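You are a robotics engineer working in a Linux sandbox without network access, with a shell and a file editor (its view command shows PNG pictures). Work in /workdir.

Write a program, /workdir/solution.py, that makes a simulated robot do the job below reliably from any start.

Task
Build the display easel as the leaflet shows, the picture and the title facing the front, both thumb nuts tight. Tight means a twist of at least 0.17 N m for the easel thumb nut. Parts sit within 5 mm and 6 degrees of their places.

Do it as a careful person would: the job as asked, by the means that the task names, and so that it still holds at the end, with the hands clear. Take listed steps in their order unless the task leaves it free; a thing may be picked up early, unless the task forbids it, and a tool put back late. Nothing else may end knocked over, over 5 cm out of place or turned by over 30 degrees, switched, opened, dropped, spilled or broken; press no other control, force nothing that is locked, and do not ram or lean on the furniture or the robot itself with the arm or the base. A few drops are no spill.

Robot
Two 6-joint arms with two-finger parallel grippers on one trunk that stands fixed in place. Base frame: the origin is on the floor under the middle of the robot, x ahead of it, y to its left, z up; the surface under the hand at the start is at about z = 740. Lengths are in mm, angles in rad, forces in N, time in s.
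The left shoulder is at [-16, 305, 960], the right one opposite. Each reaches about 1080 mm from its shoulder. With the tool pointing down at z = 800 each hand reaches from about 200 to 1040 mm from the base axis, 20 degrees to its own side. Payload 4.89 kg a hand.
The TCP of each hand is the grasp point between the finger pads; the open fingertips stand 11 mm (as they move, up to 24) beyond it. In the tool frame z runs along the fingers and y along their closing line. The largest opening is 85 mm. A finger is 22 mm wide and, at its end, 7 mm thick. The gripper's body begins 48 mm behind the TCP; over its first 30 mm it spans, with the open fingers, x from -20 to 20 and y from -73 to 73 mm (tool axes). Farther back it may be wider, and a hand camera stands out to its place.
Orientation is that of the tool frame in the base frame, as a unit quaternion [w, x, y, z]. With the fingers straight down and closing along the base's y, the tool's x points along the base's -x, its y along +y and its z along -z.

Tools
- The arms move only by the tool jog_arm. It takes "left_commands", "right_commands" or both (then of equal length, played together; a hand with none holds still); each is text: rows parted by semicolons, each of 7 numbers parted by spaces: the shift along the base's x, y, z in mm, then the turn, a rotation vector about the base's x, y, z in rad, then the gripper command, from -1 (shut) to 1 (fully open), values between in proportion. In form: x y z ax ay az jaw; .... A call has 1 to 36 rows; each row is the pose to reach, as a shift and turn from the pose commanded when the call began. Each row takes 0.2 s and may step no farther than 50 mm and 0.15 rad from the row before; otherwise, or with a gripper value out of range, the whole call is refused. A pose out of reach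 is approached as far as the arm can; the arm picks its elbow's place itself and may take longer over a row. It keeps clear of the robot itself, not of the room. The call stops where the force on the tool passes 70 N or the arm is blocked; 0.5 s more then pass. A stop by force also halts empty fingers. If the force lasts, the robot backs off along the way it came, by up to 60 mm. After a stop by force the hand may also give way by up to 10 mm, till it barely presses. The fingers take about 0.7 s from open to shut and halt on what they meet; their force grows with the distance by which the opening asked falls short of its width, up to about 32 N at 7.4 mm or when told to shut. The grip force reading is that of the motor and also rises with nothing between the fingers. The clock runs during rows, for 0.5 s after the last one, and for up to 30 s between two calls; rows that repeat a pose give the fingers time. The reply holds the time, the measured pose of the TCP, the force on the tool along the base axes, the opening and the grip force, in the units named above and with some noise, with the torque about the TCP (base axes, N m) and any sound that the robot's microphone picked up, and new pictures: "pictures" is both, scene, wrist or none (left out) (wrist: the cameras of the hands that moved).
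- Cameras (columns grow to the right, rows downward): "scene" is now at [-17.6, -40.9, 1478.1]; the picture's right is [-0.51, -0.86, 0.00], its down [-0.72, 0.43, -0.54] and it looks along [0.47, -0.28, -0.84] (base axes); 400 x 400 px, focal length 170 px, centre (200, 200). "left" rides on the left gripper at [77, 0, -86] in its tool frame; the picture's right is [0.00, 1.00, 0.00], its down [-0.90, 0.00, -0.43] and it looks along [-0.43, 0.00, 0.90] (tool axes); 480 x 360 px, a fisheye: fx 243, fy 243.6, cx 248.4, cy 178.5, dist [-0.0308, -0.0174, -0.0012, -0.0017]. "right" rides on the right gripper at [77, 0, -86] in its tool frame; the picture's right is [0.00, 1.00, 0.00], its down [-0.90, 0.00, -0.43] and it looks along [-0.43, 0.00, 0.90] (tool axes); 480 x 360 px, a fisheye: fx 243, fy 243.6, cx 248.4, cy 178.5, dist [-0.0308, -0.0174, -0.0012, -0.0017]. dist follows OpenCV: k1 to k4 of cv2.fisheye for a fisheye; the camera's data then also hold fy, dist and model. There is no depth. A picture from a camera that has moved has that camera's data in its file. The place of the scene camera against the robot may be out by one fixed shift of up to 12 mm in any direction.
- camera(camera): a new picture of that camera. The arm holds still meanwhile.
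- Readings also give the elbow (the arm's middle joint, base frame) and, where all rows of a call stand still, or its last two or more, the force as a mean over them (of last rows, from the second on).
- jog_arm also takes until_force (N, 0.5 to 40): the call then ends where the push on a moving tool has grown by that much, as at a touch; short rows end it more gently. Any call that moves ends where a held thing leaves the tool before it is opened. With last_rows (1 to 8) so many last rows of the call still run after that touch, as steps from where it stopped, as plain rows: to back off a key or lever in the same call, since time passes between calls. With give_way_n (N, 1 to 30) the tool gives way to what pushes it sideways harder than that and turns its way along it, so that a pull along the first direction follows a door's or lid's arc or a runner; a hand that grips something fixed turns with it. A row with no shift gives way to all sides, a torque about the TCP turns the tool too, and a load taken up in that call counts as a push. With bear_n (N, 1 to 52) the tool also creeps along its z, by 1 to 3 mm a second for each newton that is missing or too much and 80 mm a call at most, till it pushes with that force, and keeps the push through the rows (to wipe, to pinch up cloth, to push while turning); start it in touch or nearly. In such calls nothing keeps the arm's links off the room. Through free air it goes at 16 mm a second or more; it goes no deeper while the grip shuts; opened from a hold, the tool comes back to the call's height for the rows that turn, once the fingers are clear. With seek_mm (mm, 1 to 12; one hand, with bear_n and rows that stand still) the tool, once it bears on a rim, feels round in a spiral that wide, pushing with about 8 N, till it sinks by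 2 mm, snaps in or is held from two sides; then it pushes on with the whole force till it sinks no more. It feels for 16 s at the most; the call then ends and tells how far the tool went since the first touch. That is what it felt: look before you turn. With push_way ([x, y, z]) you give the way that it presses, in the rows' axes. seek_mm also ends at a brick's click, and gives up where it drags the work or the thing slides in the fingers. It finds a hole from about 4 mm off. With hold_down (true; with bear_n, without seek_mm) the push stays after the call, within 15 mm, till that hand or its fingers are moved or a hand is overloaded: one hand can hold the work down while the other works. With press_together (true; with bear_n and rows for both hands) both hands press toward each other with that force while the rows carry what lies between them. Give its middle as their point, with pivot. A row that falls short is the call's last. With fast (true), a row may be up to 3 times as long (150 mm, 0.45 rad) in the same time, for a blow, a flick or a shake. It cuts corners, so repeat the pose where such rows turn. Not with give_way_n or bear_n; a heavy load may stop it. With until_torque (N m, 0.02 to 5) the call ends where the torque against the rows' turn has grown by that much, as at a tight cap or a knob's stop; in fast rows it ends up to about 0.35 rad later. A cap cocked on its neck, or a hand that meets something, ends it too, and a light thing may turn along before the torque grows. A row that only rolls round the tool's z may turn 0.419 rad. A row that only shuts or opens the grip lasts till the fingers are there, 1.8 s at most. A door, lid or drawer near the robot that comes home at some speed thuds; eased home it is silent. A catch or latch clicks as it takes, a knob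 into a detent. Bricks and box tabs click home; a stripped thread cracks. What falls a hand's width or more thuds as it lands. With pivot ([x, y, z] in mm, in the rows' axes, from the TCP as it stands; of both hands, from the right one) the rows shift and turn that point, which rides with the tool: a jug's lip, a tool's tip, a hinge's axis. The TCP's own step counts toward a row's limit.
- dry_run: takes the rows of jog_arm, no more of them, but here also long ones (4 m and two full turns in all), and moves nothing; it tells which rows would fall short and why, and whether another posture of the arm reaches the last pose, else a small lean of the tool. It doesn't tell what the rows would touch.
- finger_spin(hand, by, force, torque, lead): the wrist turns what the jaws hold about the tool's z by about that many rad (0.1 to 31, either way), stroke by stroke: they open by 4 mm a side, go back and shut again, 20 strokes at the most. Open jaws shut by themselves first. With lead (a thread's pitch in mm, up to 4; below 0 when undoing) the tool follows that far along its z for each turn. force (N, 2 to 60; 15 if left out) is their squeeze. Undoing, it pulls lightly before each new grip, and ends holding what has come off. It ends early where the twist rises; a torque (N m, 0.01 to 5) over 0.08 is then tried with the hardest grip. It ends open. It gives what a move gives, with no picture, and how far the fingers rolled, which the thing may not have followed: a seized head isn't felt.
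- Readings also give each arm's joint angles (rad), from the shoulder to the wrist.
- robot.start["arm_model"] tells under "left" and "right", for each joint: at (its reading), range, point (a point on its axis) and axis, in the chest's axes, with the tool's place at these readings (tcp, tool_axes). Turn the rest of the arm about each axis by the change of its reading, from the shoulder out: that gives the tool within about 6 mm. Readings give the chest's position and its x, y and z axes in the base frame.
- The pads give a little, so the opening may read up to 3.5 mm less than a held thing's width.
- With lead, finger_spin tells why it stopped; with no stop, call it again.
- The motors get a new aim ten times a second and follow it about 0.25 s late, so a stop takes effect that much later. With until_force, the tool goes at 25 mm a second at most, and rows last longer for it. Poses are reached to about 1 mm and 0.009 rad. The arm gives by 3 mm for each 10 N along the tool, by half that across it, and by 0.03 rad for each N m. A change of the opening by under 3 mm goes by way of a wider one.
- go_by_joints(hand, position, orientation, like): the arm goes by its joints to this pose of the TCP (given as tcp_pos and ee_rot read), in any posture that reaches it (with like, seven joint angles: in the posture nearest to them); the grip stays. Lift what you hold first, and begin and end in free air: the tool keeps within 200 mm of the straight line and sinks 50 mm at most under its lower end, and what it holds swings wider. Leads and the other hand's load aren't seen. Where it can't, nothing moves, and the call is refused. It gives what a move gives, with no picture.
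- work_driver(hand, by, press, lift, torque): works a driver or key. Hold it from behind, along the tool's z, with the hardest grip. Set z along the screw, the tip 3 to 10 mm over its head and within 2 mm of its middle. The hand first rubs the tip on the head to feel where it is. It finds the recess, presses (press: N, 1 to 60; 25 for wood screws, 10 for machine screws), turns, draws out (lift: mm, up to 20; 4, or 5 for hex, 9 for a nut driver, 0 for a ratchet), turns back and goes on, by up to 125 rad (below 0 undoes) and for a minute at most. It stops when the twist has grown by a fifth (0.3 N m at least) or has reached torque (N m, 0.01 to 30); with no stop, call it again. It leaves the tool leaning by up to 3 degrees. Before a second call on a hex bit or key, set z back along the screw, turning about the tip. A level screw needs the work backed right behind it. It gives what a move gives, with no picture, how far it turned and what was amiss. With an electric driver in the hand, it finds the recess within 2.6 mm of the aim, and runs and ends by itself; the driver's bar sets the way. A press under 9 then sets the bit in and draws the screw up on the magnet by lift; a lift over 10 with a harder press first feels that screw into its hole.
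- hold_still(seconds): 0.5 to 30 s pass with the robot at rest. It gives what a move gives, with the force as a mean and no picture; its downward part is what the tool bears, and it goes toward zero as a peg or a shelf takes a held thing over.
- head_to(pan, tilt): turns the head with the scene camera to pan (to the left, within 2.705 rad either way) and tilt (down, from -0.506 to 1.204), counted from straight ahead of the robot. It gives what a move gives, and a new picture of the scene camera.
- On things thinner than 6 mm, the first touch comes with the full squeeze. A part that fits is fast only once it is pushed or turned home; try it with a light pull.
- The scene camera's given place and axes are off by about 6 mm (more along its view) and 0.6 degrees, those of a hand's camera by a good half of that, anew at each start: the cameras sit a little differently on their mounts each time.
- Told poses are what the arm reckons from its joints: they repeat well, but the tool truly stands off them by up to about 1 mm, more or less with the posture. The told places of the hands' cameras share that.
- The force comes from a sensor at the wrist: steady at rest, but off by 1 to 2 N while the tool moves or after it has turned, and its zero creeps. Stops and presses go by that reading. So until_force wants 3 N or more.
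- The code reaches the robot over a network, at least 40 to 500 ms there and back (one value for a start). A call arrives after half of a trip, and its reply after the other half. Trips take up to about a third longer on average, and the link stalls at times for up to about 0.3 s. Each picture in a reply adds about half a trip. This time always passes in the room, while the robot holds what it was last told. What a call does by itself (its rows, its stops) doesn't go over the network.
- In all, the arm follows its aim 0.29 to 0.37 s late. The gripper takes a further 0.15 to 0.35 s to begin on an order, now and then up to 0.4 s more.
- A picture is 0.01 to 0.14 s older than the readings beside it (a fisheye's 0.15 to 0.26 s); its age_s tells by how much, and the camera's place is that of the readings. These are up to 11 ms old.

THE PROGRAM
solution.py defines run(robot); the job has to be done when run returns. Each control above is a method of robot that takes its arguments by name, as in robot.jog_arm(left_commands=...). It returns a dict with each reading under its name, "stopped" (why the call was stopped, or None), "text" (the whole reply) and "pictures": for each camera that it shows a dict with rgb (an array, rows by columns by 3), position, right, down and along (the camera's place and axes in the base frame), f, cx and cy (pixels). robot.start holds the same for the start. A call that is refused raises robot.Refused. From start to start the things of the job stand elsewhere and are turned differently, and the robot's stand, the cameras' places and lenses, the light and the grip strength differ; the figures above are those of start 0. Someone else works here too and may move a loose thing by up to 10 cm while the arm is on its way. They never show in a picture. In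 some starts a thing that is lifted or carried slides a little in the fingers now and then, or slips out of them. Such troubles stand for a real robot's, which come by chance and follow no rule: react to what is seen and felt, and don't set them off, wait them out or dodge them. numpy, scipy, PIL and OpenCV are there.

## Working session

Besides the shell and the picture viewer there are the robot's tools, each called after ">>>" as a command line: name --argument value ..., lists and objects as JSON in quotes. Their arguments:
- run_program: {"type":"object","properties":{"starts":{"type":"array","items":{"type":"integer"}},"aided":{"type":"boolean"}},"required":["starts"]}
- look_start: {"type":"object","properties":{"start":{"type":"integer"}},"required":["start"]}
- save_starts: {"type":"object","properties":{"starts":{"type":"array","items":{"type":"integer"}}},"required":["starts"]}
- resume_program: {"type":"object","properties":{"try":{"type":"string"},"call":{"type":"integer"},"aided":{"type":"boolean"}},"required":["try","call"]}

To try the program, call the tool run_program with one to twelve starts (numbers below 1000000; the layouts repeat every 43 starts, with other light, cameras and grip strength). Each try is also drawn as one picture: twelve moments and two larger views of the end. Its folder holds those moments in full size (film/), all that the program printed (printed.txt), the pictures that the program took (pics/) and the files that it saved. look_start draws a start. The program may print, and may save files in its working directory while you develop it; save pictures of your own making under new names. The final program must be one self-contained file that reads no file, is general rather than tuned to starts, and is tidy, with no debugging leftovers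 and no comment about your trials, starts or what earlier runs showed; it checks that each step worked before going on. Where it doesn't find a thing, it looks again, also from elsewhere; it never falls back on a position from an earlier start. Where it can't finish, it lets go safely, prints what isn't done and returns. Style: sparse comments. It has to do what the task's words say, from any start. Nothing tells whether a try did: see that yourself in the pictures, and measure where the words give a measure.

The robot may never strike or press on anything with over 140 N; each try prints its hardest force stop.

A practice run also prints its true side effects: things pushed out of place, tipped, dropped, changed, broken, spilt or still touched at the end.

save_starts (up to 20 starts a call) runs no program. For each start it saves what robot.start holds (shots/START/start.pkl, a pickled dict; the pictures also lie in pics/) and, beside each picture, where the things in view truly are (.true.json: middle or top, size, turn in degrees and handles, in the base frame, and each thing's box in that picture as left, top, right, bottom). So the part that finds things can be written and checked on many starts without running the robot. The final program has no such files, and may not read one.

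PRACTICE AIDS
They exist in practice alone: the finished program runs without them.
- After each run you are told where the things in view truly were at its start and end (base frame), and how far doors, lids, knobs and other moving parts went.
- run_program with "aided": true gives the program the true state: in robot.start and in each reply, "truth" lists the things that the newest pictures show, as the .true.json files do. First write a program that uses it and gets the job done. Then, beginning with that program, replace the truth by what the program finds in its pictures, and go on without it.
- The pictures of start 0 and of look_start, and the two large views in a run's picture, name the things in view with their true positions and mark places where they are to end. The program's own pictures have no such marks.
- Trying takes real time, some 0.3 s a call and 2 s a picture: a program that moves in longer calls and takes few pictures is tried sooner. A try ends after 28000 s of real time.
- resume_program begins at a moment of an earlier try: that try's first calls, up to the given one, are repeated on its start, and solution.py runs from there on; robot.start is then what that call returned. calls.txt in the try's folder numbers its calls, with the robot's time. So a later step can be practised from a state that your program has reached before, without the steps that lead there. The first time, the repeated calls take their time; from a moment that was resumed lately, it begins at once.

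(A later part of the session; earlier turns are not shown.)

```bash
cd /workdir && ls . src dev tmp runs && wc -l src/* dev/* && cat src/a_geometry.py src/b_shapes.py
```

```text
.:
dev
pics
runs
shots
solution.py
src
start0
tmp

dev:
ba.py
base0.py
build.sh
cam.py
dims.py
fake.py
grip.py
hook.py
layouts.py
lib.py
mont.py
t1.py
t_col.py
t_find.py
t_table.py
table.py
x1.py
x2.py
x3.py

runs:
002_start1
005_start0
006_start17
007_start17
008_start17
009_start17
010_start24
011_start24
012_start24
013_start24

src:
a_geometry.py
b_shapes.py
c_vision.py
d_motion.py
e_find.py
f_cell.py
g_plan.py
h_work.py

tmp:
a.png
b.png
ba17.pkl
cfg.py
gripE.pkl
lay0.png
lay1.png
lay2.png
lay3.png
tables.pkl
    86 src/a_geometry.py
   111 src/b_shapes.py
   264 src/c_vision.py
   275 src/d_motion.py
   239 src/e_find.py
   109 src/f_cell.py
   192 src/g_plan.py
   255 src/h_work.py
    47 dev/ba.py
    28 dev/base0.py
    12 dev/build.sh
    14 dev/cam.py
    46 dev/dims.py
    33 dev/fake.py
    53 dev/grip.py
    37 dev/hook.py
    35 dev/layouts.py
    38 dev/lib.py
    15 dev/mont.py
    10 dev/t1.py
    25 dev/t_col.py
    33 dev/t_find.py
    16 dev/t_table.py
    12 dev/table.py
    58 dev/x1.py
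    21 dev/x2.py
    12 dev/x3.py
  2076 total
"""Builds the display easel. Lengths are in mm; poses are 4 x 4 matrices."""
import itertools

import cv2
import numpy as np
from scipy.spatial.transform import Rotation

X, Y, Z = np.eye(3)
DEG = np.pi / 180
inv = np.linalg.inv


class Trouble(Exception):
    """A step did not work this time."""


# ---------------------------------------------------------------- geometry

def norm(v):
    return np.linalg.norm(v, axis=-1)


def unit(v):
    return np.asarray(v, float) / (norm(v)[..., None] + 1e-12)


def wrap(angle, period=2 * np.pi):
    return (angle + period / 2) % period - period / 2


def rotvec(T):
    return Rotation.from_matrix(T[..., :3, :3]).as_rotvec()


def pose(shift=(0, 0, 0), turn=(0, 0, 0)):
    shift, turn = np.broadcast_arrays(np.asarray(shift, float), np.asarray(turn, float))
    T = np.zeros(shift.shape[:-1] + (4, 4))
    T[..., :3, :3] = Rotation.from_rotvec(turn.copy()).as_matrix()
    T[..., :3, 3] = shift
    T[..., 3, 3] = 1
    return T


def turned(turn):
    return pose(turn=turn)


def frame(origin, x, z):
    z = unit(z)
    y = unit(np.cross(z, x))
    return np.vstack([np.column_stack([np.cross(y, z), y, z, origin]), [0, 0, 0, 1]])


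def about(point, turn):
    return pose(point, turn) @ pose(-np.asarray(point, float))


def raised(T, height):
    return pose(height * Z) @ T


def put(T, points):
    points = np.asarray(points, float)
    shift = T[..., :3, 3] if T.ndim == 2 or points.ndim == 1 else T[..., None, :3, 3]
    return points @ np.swapaxes(T[..., :3, :3], -1, -2) + shift


def heading(T, axis=0):
    return np.arctan2(T[1, axis], T[0, axis])


def blend(A, B, shares):
    shares = np.asarray(shares, float)[:, None]
    T = turned(shares * rotvec(B @ inv(A))) @ A
    T[:, :3, 3] = A[:3, 3] + shares * (B[:3, 3] - A[:3, 3])
    return T


def apart(A, B):
    return norm(A[:3, 3] - B[:3, 3]), norm(rotvec(A @ inv(B)))


def lines(*corners):
    return np.concatenate([blend(A, B, np.linspace(0, 1, 2 + int(apart(A, B)[0] / 15)))
                           for A, B in itertools.pairwise(corners)])


# ---------------------------------------------------------------- the kit

def rectangle(length, width, x=0.0, y=0.0):
    return np.array([[1, -1], [1, 1], [-1, 1], [-1, -1]]) * [length / 2, width / 2] + [x, y]


def circle(diameter, x=0.0, sides=32):
    a = np.arange(sides) * 2 * np.pi / sides
    return np.column_stack([np.cos(a), np.sin(a)]) * diameter / 2 / np.cos(np.pi / sides) + [x, 0]


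class Shape:
    """A part's edges, as samples to be matched in pictures, and the boxes that it fills."""

    def __init__(self, name, spacing):
        self.name, self.spacing = name, spacing
        self.samples = np.zeros((0, 16))
        self.boxes, self.grips, self.likenesses = [], [], [np.eye(4)]

    def edge(self, a, b, face1, face2, width1=99, width2=99, smooth=False):
        a, b = np.array(a, float), np.array(b, float)
        length = norm(b - a)
        trim = min(0.25 * length, 0.6 * self.spacing)
        count = max(1, round((length - 2 * trim) / self.spacing))
        along = trim + (np.arange(count) + 0.5) / count * (length - 2 * trim)
        rest = np.r_[unit(b - a), unit(face1), unit(face2), width1, width2, smooth, length / count]
        rows = np.column_stack([a + along[:, None] * unit(b - a), np.tile(rest, (count, 1))])
        self.samples = np.vstack([self.samples, rows])
        return self

    def prism(self, outline, low, high, place=np.eye(4), ends=(True, True)):
        ring = np.column_stack([outline, np.zeros(len(outline))])
        sides = np.roll(ring, -1, 0) - ring
        faces, up = unit(np.cross(sides, Z)) @ place[:3, :3].T, place[:3, 2]
        foot, top = put(place, ring + low * Z), put(place, ring + high * Z)
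        smooth = len(ring) > 8
        widths = np.full(len(ring), 99.0) if smooth else norm(sides)
        for i in range(len(ring)):
            j = (i + 1) % len(ring)
            across = np.ptp(top @ faces[i])
            self.edge(foot[i], top[i], faces[i - 1], faces[i], widths[i - 1], widths[i], smooth)
            if ends[0]:
                self.edge(foot[i], foot[j], -up, faces[i], across, high - low)
            if ends[1]:
                self.edge(top[i], top[j], up, faces[i], across, high - low)
        corners = np.vstack([foot, top])
        return self.box(corners.min(0), corners.max(0))

    def hole(self, outline, level, place=np.eye(4), side=1):
        rim = put(place, np.column_stack([outline, np.full(len(outline), level)]))
        face, across = side * place[:3, 2], np.ptp(outline, axis=0).min()
        for a, b in zip(rim, np.roll(rim, -1, 0)):
            self.edge(a, b, face, face, across, across)
        return self

    def box(self, low, high):
        self.boxes.append((np.array(low, float), np.array(high, float)))
        self.low = np.min([b[0] for b in self.boxes], 0)
        self.high = np.max([b[1] for b in self.boxes], 0)
        self.middle = (self.low + self.high) / 2
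        self.corners = np.array([c for b in self.boxes for c in itertools.product(*zip(*b))])
        return self


# Each part's frame is as it sits in the easel: origin at its foot, x to the right, y to the back.
SPAN, POST_Y, RECESS_Y = 88.0, 10.0, -36.0
SOCKET_DEPTH, RECESS_DEPTH, GROOVE_DEPTH, CLAMP_GROOVE_DEPTH = 24.0, 4.0, 6.0, 6.0
SLOT, SHOULDER, STUD_TIP = 52.0, 211.0, 237.0
FROM_FRONT, FROM_SIDE = frame((0, 0, 0), X, -Y), frame((0, 0, 0), Y, X)

PLINTH = Shape("plinth", 2.5).prism(rectangle(230, 110), 0, 30).hole(rectangle(66, 20, 0, RECESS_Y), 30)
LEDGE = Shape("ledge", 2.5).prism(rectangle(216, 44), 0, 16).hole(rectangle(142, 18), 16)
CLAMP = Shape("clamp bar", 2.5).prism(rectangle(208, 30), 0, 16).hole(rectangle(142, 18), 0, side=-1)
RAIL = Shape("head rail", 2.5).prism(rectangle(208, 24), 0, 12)
for _x in (-SPAN, SPAN):
    PLINTH.hole(rectangle(16.6, 16.6, _x, POST_Y), 30)
    for _bar, _rim in ((LEDGE, rectangle(17.6, 17.6, _x)), (CLAMP, rectangle(17.6, 17.6, _x)),
                       (RAIL, circle(8, _x, 16))):
        _bar.hole(_rim, _bar.high[2]).hole(_rim, 0, side=-1)

POST = Shape("post", 2.0).prism(rectangle(16, 16), 2.5, SHOULDER - 2.5)
POST.prism(circle(5, sides=24), SHOULDER, STUD_TIP, ends=(False, True))
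for _side in (1, -1):
    POST.hole(rectangle(6.6, 10.6, 0, SLOT), 8 * _side, FROM_FRONT, _side)

PEG = Shape("peg", 1.2).prism(rectangle(20, 18, 0, -9), 0, 10)
PEG.prism(np.array([[3, 0], [3, 24], [1.5, 28], [-1.5, 28], [-3, 24], [-3, 0]]), 0, 10)
PICTURE = Shape("picture", 3.0).prism(rectangle(140, 16), 0, 100)
WASHER = Shape("washer", 1.5).prism(circle(22), 0, 6).hole(circle(6.4, sides=16), 6)
NUT = Shape("thumb nut", 1.5).prism(circle(24.5), 0, 14).hole(circle(6, sides=16), 14)
TITLE = Shape("title block", 1.5).prism(
    np.array([[9, 0], [9, 20], [3, 20], [-9, 6], [-9, 0]]), -32, 32, FROM_SIDE)
STAND = Shape("picture block", 3.0).prism(rectangle(100, 50), 0, 18)
TABLE = Shape("table", 8.0).box((-390, -300, -40), (390, 300, 0))
for _a, _b in itertools.pairwise([(-340, -300, 0), (390, -300, 0), (390, 300, 0), (-340, 300, 0)]):
    TABLE.edge(_a, _b, Z, Z)
LEAFLET = Shape("leaflet", 6.0).hole(rectangle(420, 297, 0, 148.5), 0).box((-214, 0, -110), (214, 301, 4))
LEAFLET_LEAN = 62 * DEG
KIT = {PLINTH: 1, PICTURE: 1, LEDGE: 1, POST: 2, CLAMP: 1, RAIL: 1, TITLE: 1, NUT: 2, PEG: 2, WASHER: 2}

# The outline of the open gripper in its own camera; one half, in the tool frame.
GRIPPER = Shape("gripper", 1.0)
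for _edge in np.array([[10.27, -48.66, 8.90, 9.72, -42.95, 9.39], [6.82, -42.6, 10.85, -3.92, -42.6, 10.79],
                       [-10.53, -42.6, 3.92, -10.57, -42.6, -24.79], [7.02, -56.06, -3.08, 7.21, -56.0, -22.08],
                       [12.93, -32.97, -44.68, 13.56, -22.85, -56.57], [17.1, -39.89, -55.16, 16.71, -31.4, -65.22],
                       [11.42, -74.4, -42.67, 10.9, -73.0, -57.85], [25.18, -10.36, -56.36, 24.01, -5.92, -55.76],
                       [28.25, -4.23, -58.33, 25.32, -0.36, -57.95], [7.26, -66.89, -33.38, 7.21, -61.4, -31.32]]):
    for _side in (1, -1):
        GRIPPER.edge(_edge[:3] * [1, _side, 1], _edge[3:] * [1, _side, 1], X, -X)
```

```bash
cd /workdir && cat src/c_vision.py src/d_motion.py
```

```text
# ---------------------------------------------------------------- seeing

MOUNT = frame((76.9, 0, -85.6), Y, (-0.4301, 0, 0.9028))
BLUE = np.array([0.43, 0.57, 0.70])
# Shadows only scale the table's colour, so steps along it count less than steps across it.
CHANNELS = frame((0, 0, 0), X, BLUE)[:3, :3] * [1.6, 1.6, 0.6]


def tip_reach(opening):
    """How far the fingertips stand beyond the TCP."""
    return np.sqrt(57.5 ** 2 - (opening / 2 - 5.6) ** 2) - 33


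def gripper_knee(opening):
    """Where the outer linkage of a finger bends, as the tool's y and z."""
    angle = 0.68 - 0.8 * opening / 85.2
    return 30.6 + 31.7 * np.cos(angle), -83.5 + 31.7 * np.sin(angle)


class Body:
    """A shape at a pose: in the base frame or, while it is held, in the tool frame."""

    def __init__(self, shape, T, held=False):
        self.shape, self.T, self.held = shape, T, held
        self.match = self.seen = self.quality = 0.0

    def place(self, view):
        return view.tool @ self.T if self.held else self.T

    @property
    def middle(self):
        return put(self.T, self.shape.middle)


class Camera:
    def __init__(self, mount):
        self.told = self.mount = mount
        self.gain = np.ones(3)


class View:
    """One picture, with the tool pose and the opening that it was taken at."""

    def __init__(self, data, camera, opening=None):
        self.data, self.camera, self.opening = data, camera, opening
        self.tool = frame(data["position"], data["right"], data["along"]) @ inv(camera.told)
        self.height, self.width = data["rgb"].shape[:2]
        self._slopes = self._gaps = self._clear = None

    @property
    def eye(self):
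        return self.tool @ self.camera.mount

    @property
    def colours(self):
        return (self.data["rgb"] * self.camera.gain).astype(np.float32)

    def project(self, points):
        eye, d = self.eye, self.data
        x, y, z = np.moveaxis((points - eye[:3, 3]) @ eye[:3, :3], -1, 0)
        if d.get("model") == "fisheye":
            r = np.sqrt(x * x + y * y) + 1e-9
            t = np.minimum(np.arctan2(r, z), 1.45)
            k, t2 = d["dist"], t * t
            scale = t * (1 + t2 * (k[0] + t2 * (k[1] + t2 * (k[2] + t2 * k[3])))) / r
        else:
            scale = 1 / np.maximum(z, 1.0)
        return np.stack([d["cx"] + d["f"] * x * scale, d["cy"] + d.get("fy", d["f"]) * y * scale], -1) - 0.5

    def pixels(self, uv):
        return (np.clip(uv[..., 1] + 0.5, 0, self.height - 1).astype(np.intp),
                np.clip(uv[..., 0] + 0.5, 0, self.width - 1).astype(np.intp))

    @property
    def clear(self):
        """The pixels that show neither the rim of the lens nor the gripper."""
        if self._clear is None:
            mask = np.zeros((self.height, self.width), np.uint8)
            mask[3:-3, 3:-3] = 1
            if self.data.get("model") == "fisheye":
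                rows, columns = np.indices(mask.shape)
                mask[np.hypot(columns - self.data["cx"], rows - self.data["cy"]) > self.data["f"]] = 0
            if self.opening is not None:
                for solid in gripper_solids(self.opening):
                    between = solid[:, None] + (solid - solid[:, None]) * np.array([0, .25, .5])[:, None, None, None]
                    uv = self.project(put(self.tool, between.reshape(-1, 3)))
                    cv2.fillConvexPoly(mask, cv2.convexHull(np.round(uv).astype(np.int32)), 0)
                mask = cv2.erode(mask, np.ones((5, 5), np.uint8))
            self._clear = mask > 0
        return self._clear

    @property
    def slopes(self):
        if self._slopes is None:
            image = cv2.GaussianBlur(self.colours @ CHANNELS.astype(np.float32), (0, 0), 0.7)
            light = cv2.blur(cv2.blur(image[..., 2], (41, 41)), (41, 41))[..., None] + 40
            self._slopes = [cv2.Sobel(image, -1, i, 1 - i, scale=1 / 8) / light for i in (1, 0)]
            strength = np.sqrt(sum((s * s).sum(2) for s in self._slopes))
            self.faint = max(0.012, 3.2 * np.percentile(strength[self.clear], 30))
        return self._slopes

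    @property
    def gaps(self):
        """For each of eight directions, the distance to the nearest edge that faces that way."""
        if self._gaps is None:
            gx, gy = self.slopes
            xx, yy, xy = (gx * gx).sum(2), (gy * gy).sum(2), (gx * gy).sum(2)
            angle, size = 0.5 * np.arctan2(2 * xy, xx - yy), np.minimum(np.sqrt(xx + yy) / self.faint, 300) * 100
            edges = cv2.Canny((size * np.cos(angle)).astype(np.int16), (size * np.sin(angle)).astype(np.int16),
                              100, 160, L2gradient=True) > 0
            facing = [edges & (abs(wrap(angle - k * np.pi / 8, np.pi)) < 0.42) for k in range(8)]
            self._gaps = np.array([cv2.distanceTransform((~f).astype(np.uint8), cv2.DIST_L2, 3) for f in facing])
        return self._gaps


def gripper_solids(opening):
    """Corner points of the convex pieces of the gripper that its camera sees."""
    def slab(half, *outline):
        return np.array([(x, y, z) for x in (-half, half) for y, z in outline])

    y, z = opening / 2, tip_reach(opening)
    ky, kz = gripper_knee(opening)
    half = [slab(11.3, (y - 0.3, z), (y + 8, z), (y + 8, z - 38), (y - 0.3, z - 38)),
            slab(8, (y + 7, z - 5), (y + 12.5, z - 7), (y + 14, z - 45), (y + 2, z - 45)),
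            slab(10, (y + 2, z - 42), (y + 28, z - 45), (y + 28, z - 56), (y + 2, z - 52)),
            slab(16, (y + 2, z - 41), (y + 12, z - 41), (y + 13, z - 50), (20, -81), (7, -73)),
            slab(14, (y + 19, z - 46), (y + 32, z - 48), (ky + 6, kz - 2), (ky - 6, kz))]
    palm = slab(30, (-10, -57.5), (10, -57.5), (-22, -66), (22, -66), (-22, -80), (22, -80))
    return half + [s * [1, -1, 1] for s in half] + [palm]


def hidden(points, eye, bodies, view, margin):
    """Which points lie in or behind one of the bodies."""
    out = np.zeros(len(points), bool)
    for body in bodies:
        back = inv(body.place(view))
        start = put(back, eye)
        ray = put(back, points) - start + 1e-9
        for low, high in body.shape.boxes:
            a, b = (low - margin - start) / ray, (high + margin - start) / ray
            enter, leave = np.minimum(a, b).max(1), np.maximum(a, b).min(1)
            out |= (enter < leave) & (enter < 1) & (leave > 0)
    return out


class Outline:
    """The edge samples of one body that one view should show."""

    def __init__(self, body, view, others=(), focus=None):
        self.body, self.view = body, view
        s, T, eye = body.shape.samples, body.place(view), view.eye[:3, 3]
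        sight = put(inv(T), eye) - s[:, :3]
        far = norm(sight)
        facing = np.stack([(sight * s[:, 6:9]).sum(1), (sight * s[:, 9:12]).sum(1)], 1) / far[:, None]
        crease = (facing > 0).all(1)
        breadth = np.where(facing > 0, facing * s[:, 12:14] * view.data["f"] / far[:, None], 99).min(1)
        smooth = s[:, 14] > 0
        keep = (facing > 0).any(1) & ~(crease & (smooth | (breadth < 3.5)))
        if focus is not None:
            keep &= focus(s[:, :3])
        points = put(T, s[:, :3])
        if body.shape is not GRIPPER:
            keep &= view.clear[view.pixels(view.project(points))]
        keep[keep] = ~(hidden(points[keep], eye, [body] * (len(body.shape.boxes) > 1), view, -0.9)
                       | hidden(points[keep], eye, [b for b in others if b is not body], view, 1.2))
        self.points, self.tangents = s[keep, :3], s[keep, 3:6]
        self.trace()
        blurred = ~smooth & (breadth > 0.7) & (breadth < 3.5)
        self.weights = np.minimum(1, s[keep, 15] * self.scale / 3) * np.where(blurred[keep], 0.3, 1)

    def trace(self):
        T = self.body.place(self.view)
        self.world = put(T, self.points)
        probes = self.view.project(self.world + 0.01 * np.array([0 * X, X, Y, Z])[:, None])
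        self.uv, slope = probes[0], (probes[1:] - probes[0]) / 0.01
        along = np.einsum("kni,nk->ni", slope, self.tangents @ T[:3, :3].T)
        self.scale = norm(along)
        self.along = unit(along)
        self.normal = self.along[:, ::-1] * [-1, 1]
        self.gradient = np.einsum("kni,ni->nk", slope, self.normal)

    def find_edges(self, reach):
        offsets = np.arange(-reach - 1, reach + 1.1, 0.5)
        uv = (self.uv[:, None] + offsets[:, None] * self.normal[:, None]).astype(np.float32)
        gx, gy = (cv2.remap(s, uv[..., 0], uv[..., 1], cv2.INTER_CUBIC) for s in self.view.slopes)
        across = norm(gx * self.normal[:, :1, None] + gy * self.normal[:, 1:, None])
        askew = norm(gx * self.along[:, :1, None] + gy * self.along[:, 1:, None])[:, 1:-1]
        before, here, after = across[:, :-2], across[:, 1:-1], across[:, 2:]
        peak = (here >= before) & (here > after) & (here > self.view.faint) & (askew < 0.7 * here)
        merit = peak * np.minimum(here, 0.15) ** 0.6 * np.exp(-1.2 * (offsets[1:-1] / reach) ** 2)
        at = np.arange(len(uv)), merit.argmax(1)
        bend = np.minimum(before[at] - 2 * here[at] + after[at], -1e-9)
        offset = offsets[1:-1][at[1]] + np.clip(0.25 * (before[at] - after[at]) / bend, -0.5, 0.5)
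        self.edges = self.uv + offset[:, None] * self.normal
        self.sharp = peak[at] * np.minimum(1, here[at] / (3 * self.view.faint))

    def misses(self):
        return ((self.edges - self.uv) * self.normal).sum(1)

    def lever(self, T):
        """How the samples move across their edges with a small shift and turn of the frame T."""
        return np.hstack([self.gradient @ T[:3, :3], np.cross(self.world - T[:3, 3], self.gradient) @ T[:3, :3]])


def nudge(step):
    return pose(step[..., :3], step[..., 3:])


def fit(body, views, slack, others=(), focus=None, pivot=np.eye(4), reaches=(5, 3, 2, 2)):
    """Moves the body till its edges lie on those in the views.

    slack is how far its pose may be out, as shifts and turns of the pivot, a frame on the body.
    """
    start, step = body.T, np.zeros(6)
    stiffness = np.diag(1 / (np.asarray(slack, float) ** 2 + 1e-12))
    body.match = body.seen = body.quality = 0.0
    for reach in reaches:
        outlines = [o for o in (Outline(body, v, others, focus) for v in views) if len(o.points)]
        if not outlines:
            return body
        for o in outlines:
            o.find_edges(reach)
        for _ in range(2):
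            H, g = stiffness.copy(), -stiffness @ step
            for o in outlines:
                miss, J = o.misses(), o.lever(body.place(o.view) @ pivot)
                w = o.weights * o.sharp / (1 + (miss / (0.3 * reach)) ** 2) ** 1.5
                H, g = H + J.T @ (J * w[:, None]), g + J.T @ (w * miss)
            step = step + np.linalg.solve(H, g)
            body.T = start @ pivot @ nudge(step) @ inv(pivot)
            for o in outlines:
                o.trace()
    body.seen = sum(o.weights.sum() for o in outlines)
    body.match = sum(o.weights[(o.sharp > 0) & (abs(o.misses()) < 1)].sum() for o in outlines) / (body.seen + 1e-9)
    body.quality = sum((o.weights * np.sqrt(o.sharp) / (1 + (o.misses() / 0.8) ** 2)).sum()
                       for o in outlines) / (body.seen + 1e-9)
    return body


def search(body, views, spans, slack, others=(), focus=None, pivot=np.eye(4), tries=3):
    """Like fit, for a pose that may be far out. spans: {axis 0 to 5 of the pivot: (how far, step)}."""
    grid = np.array(list(itertools.product(*[np.arange(-round(far / by), round(far / by) + 1)
                                             for far, by in spans.values()])))
    steps = np.zeros((len(grid), 6))
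    steps[:, list(spans)] = grid * [by for _, by in spans.values()]
    changes, score = pivot @ nudge(steps) @ inv(pivot), np.zeros(len(grid))
    for o in (Outline(body, v, others, focus) for v in views):
        every = slice(None, None, 1 + len(o.points) // 160)
        at = o.view.pixels(o.view.project(put(body.place(o.view) @ changes, o.points[every])))
        way = np.round(np.arctan2(o.normal[every, 1], o.normal[every, 0]) / (np.pi / 8)).astype(int) % 8
        near = np.where(o.view.clear[at], 1 / (1 + (np.minimum(o.view.gaps[(way,) + at], 99) / 2) ** 2), 0.3)
        score += near @ o.weights[every] * every.step
    best = None
    for _ in range(tries):
        k = score.argmax()
        score[abs(grid - grid[k]).max(1) <= 1] = -1
        trial = Body(body.shape, body.T @ changes[k], body.held)
        fit(trial, views, slack, [b for b in others if b is not body], focus, pivot, (3, 2, 2))
        if best is None or trial.quality > best.quality:
            best = trial
    vars(body).update(vars(best))
    return body


# ---------------------------------------------------------------- moving

UPPER_ARM, FOREARM, WRIST_SIDE, WRIST_OUT, HAND = 425.0, 392.0, 134.0, 100.0, 242.0
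JOINT_RANGE = np.array([[-2.6, -1.3, 0.25, -1.9, 0.3, -3.0], [2.6, 1.9, 2.76, 1.9, 2.84, 3.0]])
WIDE = 85.2


def hand_turn(side, lean):
    """A hand that points down, with its camera to that side and leaning so far toward it (both in degrees)."""
    return turned(side * DEG * Z) @ turned(lean * DEG * Y) @ turned(np.pi * X)


def balls(low, high, radius, margin):
    """Spheres that fill a box, as rows of middle, radius and the gap that each must keep."""
    axes = [np.linspace(a + radius, b - radius, 2 + int((b - a - 2 * radius) / (1.9 * radius)))
            if b - a > 2.2 * radius else [(a + b) / 2] for a, b in zip(low, high)]
    return np.array([(*p, radius + margin) for p in itertools.product(*axes)])


def finger_balls(opening):
    y, z = opening / 2, tip_reach(opening)
    one = np.vstack([balls((-11, y, z - 38), (11, y + 7.5, z), 3.75, 0.5),
                     balls((-7, y + 2, z - 42), (7, y + 13.5, z - 6), 5.75, 0.5),
                     [(x, y + d, z - h, 0.5) for x in (-11, 11) for d in (0, 7.5) for h in (0, 5, 10, 16)]])
    return np.vstack([one, one * [1, -1, 1, 1]])


def hand_balls(opening):
    y, z = opening / 2, tip_reach(opening)
    knee = gripper_knee(opening)
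    links = [((y + 25, z - 51), knee, 7), ((y + 7, z - 46), (13, -77), 11), (knee, (28, -84), 7)]
    one = np.array([(x, *p, 10) for a, b, half in links for p in np.linspace(a, b, 4) for x in (-half, half)])
    rim = [(30 * np.cos(a), 30 * np.sin(a), -108, 11) for a in np.arange(12) * np.pi / 6]
    trunk = [(0, 0, -h, 44) for h in range(135, 270, 32)]
    camera = [(82, -6, -99, 20), (82, 6, -99, 20), (62, 0, -109, 9), (48, 0, -115, 9)]
    return np.vstack([one, one * [1, -1, 1, 1], rim, trunk, camera,
                      balls((-20, -36, -100), (20, 36, -50), 12, 2), balls((-54, -16, -123), (-28, 16, -81), 7, 1)])


def body_balls(body):
    out = np.vstack([balls(low, high, max(4, (high - low).min() / 2), 0.5) for low, high in body.shape.boxes])
    return np.column_stack([put(body.T, out[:, :3]), out[:, 3]])


def gap_to(bodies, middles, radii):
    """The least gap between spheres and bodies; gaps over 40 count as 40."""
    least = 40.0
    radii = np.broadcast_to(radii, middles.shape[:-1]).ravel()
    middles = middles.reshape(-1, 3)
    for body in bodies:
        near = middles[:, 2] - radii < put(body.T, body.shape.corners)[:, 2].max() + least
        if near.any():
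            local = (middles[near] - body.T[:3, 3]) @ body.T[:3, :3]
            for low, high in body.shape.boxes:
                out = np.maximum(low - local, local - high)
                least = min(least, (norm(np.maximum(out, 0)) + np.minimum(out.max(1), 0) - radii[near]).min())
    return least


class Arm:
    """One arm. Its angles here: azimuth, shoulder, elbow, wrist pitch, wrist swing and tool roll."""

    def __init__(self, cell, name):
        self.cell, self.name, self.side = cell, name, 1 if name == "left" else -1
        start = cell.reading
        self.base = np.add(start["chest position"], start["arm_model"][name]["point"][0])
        self.camera = Camera(MOUNT)
        self.aim, self.jaw, self.load = self.tool, 1.0, None
        self.rest = self.joints(np.array([[0.6 if self.side > 0 else -0.3, -0.5, 1.6, 0, np.pi / 2, 0]]))[-1][0]

    @property
    def tool(self):
        w, x, y, z = self.cell.reading[self.name + "_ee_rot"]
        return pose(self.cell.reading[self.name + "_tcp_pos"], Rotation.from_quat([x, y, z, w]).as_rotvec())

    @property
    def opening(self):
        return self.cell.reading[self.name + "_grip_width"]

    @property
    def force(self):
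        reading = self.cell.reading
        return np.array(reading.get(self.name + "_mean force", reading[self.name + "_ft_force"]))

    @property
    def other(self):
        return next(a for a in self.cell.arms if a is not self)

    def joints(self, q):
        """Elbow, wrist, the normal of the arm's plane, the wrist's axis and the tool poses at the angles q."""
        azimuth, shoulder, elbow, pitch, swing, roll = q.T[..., None]
        out = np.cos(azimuth) * X + np.sin(azimuth) * Y
        inward = self.side * np.cross(out, Z)
        upper, fore, axis, down = (np.sin(a) * out + np.cos(a) * Z
                                   for a in (shoulder, shoulder + elbow, pitch + np.pi / 2, pitch + np.pi))
        knee = self.base + UPPER_ARM * upper
        wrist = knee + FOREARM * fore
        z = np.sin(swing) * down + np.cos(swing) * inward
        x = -np.cos(roll) * axis - np.sin(roll) * np.cross(z, axis)
        T = np.tile(np.eye(4), (len(q), 1, 1))
        T[:, :3] = np.stack([x, np.cross(z, x), z, wrist + WRIST_SIDE * inward + WRIST_OUT * axis + HAND * z], -1)
        return knee, wrist, inward, axis, T

    def solve(self, poses):
        """The angles for these tool poses."""
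        T = np.reshape(poses, (-1, 4, 4))
        x, z = T[:, :3, 0], T[:, :3, 2]
        w = T[:, :3, 3] - HAND * z - self.base
        azimuth = np.arctan2(w[:, 1], w[:, 0]) + self.side * np.arcsin(np.minimum(WRIST_SIDE / norm(w[:, :2]), 1))
        out = np.cos(azimuth)[:, None] * X + np.sin(azimuth)[:, None] * Y
        inward = self.side * np.cross(out, Z)
        axis = self.side * unit(np.cross(inward, z))
        w = w - WRIST_OUT * axis
        far, up = (w * out).sum(1), w[:, 2]
        elbow = np.arccos(np.clip((far ** 2 + up ** 2 - UPPER_ARM ** 2 - FOREARM ** 2) / (2 * UPPER_ARM * FOREARM), -1, 1))
        shoulder = np.arctan2(far, up) - np.arctan2(FOREARM * np.sin(elbow), UPPER_ARM + FOREARM * np.cos(elbow))
        return np.column_stack([azimuth, shoulder, elbow, np.arctan2(-axis[:, 2], (axis * out).sum(1)),
                                np.arccos(np.clip((z * inward).sum(1), -1, 1)),
                                np.arctan2(-(x * np.cross(z, axis)).sum(1), -(x * axis).sum(1))])

    def link_balls(self, q):
        knee, wrist, inward, axis, _ = self.joints(q)
        base = self.base + 0 * knee
        bones = [(base - 140 * Z, base + 15 * Z, 64, 3), (base + 60 * inward, base + 158 * inward, 62, 3),
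                 (base + 138 * inward, knee + 138 * inward, 53, 9), (knee + 27 * inward, knee + 147 * inward, 58, 3),
                 (knee + 7 * inward, wrist + 7 * inward, 41, 10), (wrist - 13 * inward, wrist + 127 * inward, 41, 4),
                 (wrist + WRIST_SIDE * inward - 12 * axis, wrist + WRIST_SIDE * inward + 110 * axis, 41, 4)]
        middles = np.concatenate([np.linspace(a, b, n, axis=1) for a, b, _, n in bones], 1)
        return middles, np.concatenate([[r] * n for _, _, r, n in bones])

    def whole(self, T):
        """Coarse spheres round the links and the hand."""
        middles, radii = self.link_balls(self.solve(T))
        hand = put(np.reshape(T, (-1, 4, 4)), [(0, 0, -200), (0, 0, -140), (0, 0, -70), (0, 0, -15), (82, 0, -99)])
        return np.concatenate([middles, hand], 1), np.r_[radii, 48, 55, 75, 60, 28]

    def gap_to_arm(self, poses, other_at):
        (mine, r1), (theirs, r2) = self.whole(poses), self.other.whole(other_at)
        return (norm(mine[:, :, None] - theirs[0]) - r1[:, None] - r2).min() - 25

    def clearance(self, poses, opening, ignore=(), load=None, near=(), other_at=None):
        """The least room to spare over these tool poses. The fingers may touch the bodies in near."""
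        T = np.reshape(poses, (-1, 4, 4))
        q = self.solve(T)
        if len(q) > 1 and abs(np.diff(q, axis=0)).max() > 2:
            return -999.0
        stretch = UPPER_ARM * np.sin(q[:, 1]) + FOREARM * np.sin(q[:, 1] + q[:, 2])
        least = min(400 * np.minimum(q - JOINT_RANGE[0], JOINT_RANGE[1] - q).min(), stretch.min() - 110)
        if least < -40:
            return least
        things = [b for b in self.cell.obstacles if b not in ignore]
        middles, radii = self.link_balls(q)
        least = min(least, gap_to(things, middles[:, 6:], radii[6:] + 12))
        pieces = [(hand_balls(opening), things), (finger_balls(opening), [b for b in things if b not in near])]
        for piece, bodies in pieces + ([(body_balls(load), pieces[1][1])] if load else []):
            if least > -40:
                least = min(least, gap_to(bodies, put(T, piece[:, :3]), piece[:, 3]))
        if least > -40:
            mine, radii = self.whole(T)
            own = norm(mine[:, -9:, None] - mine[:, None, :15]) - radii[-9:, None] - radii[:15]
            least = min(least, own.min() - 5, self.gap_to_arm(T, self.other.rest if other_at is None else other_at))
        return least

    def sweep(self, A, B):
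        """Tool poses from A to B with all joints turning evenly."""
        q = self.solve([A, B])
        count = 2 + int(max(abs(q[1] - q[0]).max() / 0.08, apart(A, B)[0] / 15))
        return self.joints(np.linspace(q[0], q[1], count))[-1]

    def route(self, A, B, opening, load=None, ignore=(), other_at=None):
        """A free way from A to B, as a list of tool poses, or None."""
        def room(poses):
            return self.clearance(poses, opening, ignore, load, other_at=other_at)

        here, there = min(room(A), 10) - 1, min(room(B), 10) - 1
        if there < -1.5:
            return None
        need = min(here, there)
        front = -self.cell.table.T[:3, 1]
        shifts = [up * Z + out * front for up in (0, 30, 70, 120, 180, 250, 330) for out in (0, 70, 150)]
        ends = [[(norm(s), pose(s) @ T) for s in shifts] for T in (A, B)]
        ways = sorted(itertools.product(range(len(shifts)), repeat=2),
                      key=lambda w: ends[0][w[0]][0] + ends[1][w[1]][0]
                      + norm(ends[0][w[0]][1][:3, 3] - ends[1][w[1]][1][:3, 3]))
        known = {}
        for way in ways:
            for end, (T, least) in enumerate(((A, here), (B, there))):
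                if (end, way[end]) not in known:
                    P = ends[end][way[end]][1]
                    known[end, way[end]] = room(P) if room(lines(T, P)) >= least else -999
            P, Q = ends[0][way[0]][1], ends[1][way[1]][1]
            wanted = need if apart(A, B)[0] < 90 and not any(way) else 8
            if min(known[0, way[0]], known[1, way[1]]) >= wanted:
                across = self.sweep(P, Q)
                if room(across[::4]) >= wanted and room(across) >= wanted:
                    return np.concatenate([lines(A, P), across, lines(Q, B)])
        return None

    def jog(self, poses, **options):
        """One call through these commanded poses."""
        T = np.reshape(poses, (-1, 4, 4))
        rows = np.column_stack([T[:, :3, 3] - self.aim[:3, 3], rotvec(T @ inv(self.aim)), np.full(len(T), self.jaw)])
        text = "; ".join(" ".join(f"{v:.4f}" for v in row) for row in rows)
        reply = self.cell.call("jog_arm", **{self.name + "_commands": text}, **options)
        short = "out of reach" in reply["text"]
        self.aim = self.tool if reply["stopped"] or short or "bear_n" in options else T[-1]
        if self.load and self.opening < self.load.width - 5:
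            raise Trouble(f"the {self.load.shape.name} slipped out")
        if short or (reply["stopped"] and not {"until_force", "until_torque", "bear_n"} & set(options)):
            raise Trouble(reply["stopped"] or "a pose was out of reach")
        return reply

    def follow(self, poses, pace, **options):
        """Goes along the poses at about pace mm a row, easing in and out."""
        T = np.concatenate([[self.aim], np.reshape(poses, (-1, 4, 4))])
        effort = np.maximum(norm(np.diff(T[:, :3, 3], axis=0)) / pace,
                            norm(rotvec(T[1:] @ inv(T[:-1]))) / min(0.135, pace / 250)) + 1e-6
        marks = np.r_[0, np.cumsum(effort)]
        steps = np.r_[0.3, 0.7, np.ones(max(0, int(marks[-1]) - 1)), 0.7, 0.3] if marks[-1] > 0.5 else np.ones(1)
        at = np.interp(np.cumsum(steps) / steps.sum() * marks[-1], marks, np.arange(len(T)))
        index = np.minimum(at.astype(int), len(T) - 2)
        rows = [blend(T[i], T[i + 1], [a - i])[0] for i, a in zip(index, at)]
        rows += [T[-1]] * (3 if "pictures" in options else 1)
        pieces = np.array_split(rows, 1 + (len(rows) - 1) // 22)
        for piece in pieces[:-1]:
            self.jog(piece)
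        return self.jog(pieces[-1], **options)

    def go(self, target, opening=None, **options):
        """Goes to the pose by a free way; with an opening, the empty fingers take it on the way."""
        way = self.route(self.tool, target, max(self.opening, opening or 0), self.load)
        if way is None:
            raise Trouble(f"no free way for the {self.name} arm")
        if self.gap_to_arm(way, self.other.tool) < 25 and apart(self.other.tool, self.other.rest)[0] > 20:
            self.other.park()
        if opening is not None:
            self.jaw = min(1.0, opening / 42.5 - 1)
        return self.follow(way[1:], 32 if self.load else 46, **options)

    def park(self):
        way = self.route(self.tool, self.rest, self.opening, self.load, other_at=self.other.tool)
        if way is None:
            raise Trouble(f"the {self.name} arm cannot get out of the way")
        self.follow(way[1:], 46)

    def set_opening(self, opening):
        self.jaw = min(1.0, opening / 42.5 - 1)
        self.jog([self.aim] * 3)

    def settle(self, target):
        """Trims the aim till the tool stands at the target, as nearly as its joints allow."""
        for _ in range(3):
            shift, turn = apart(self.tool, target)
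            if shift < 0.7 and turn < 0.008:
                return
            self.jog(blend(self.aim, target @ inv(self.tool) @ self.aim, [1 - 0.3 / max(shift, 1)] * 2))

    def reach(self, shift, force, pace=3.0):
        """Moves straight till it is there or meets something; returns how much of the way is left."""
        start, length = self.tool[:3, 3], norm(shift)
        count = int(np.clip(length / pace + 1, 2, 35))
        self.jog(blend(self.aim, pose(shift) @ self.aim, np.arange(1, count + 1) / count), until_force=force)
        return length - (self.tool[:3, 3] - start) @ unit(shift)

    def view(self):
        """The newest picture of this hand."""
        view = View(self.cell.reading["pictures"][self.name], self.camera, self.opening)
        view.tool[:3, 3] = self.tool[:3, 3]
        return view

    def look_from(self, target, opening=None):
        self.go(target, opening, pictures="wrist")
        return self.view()
```

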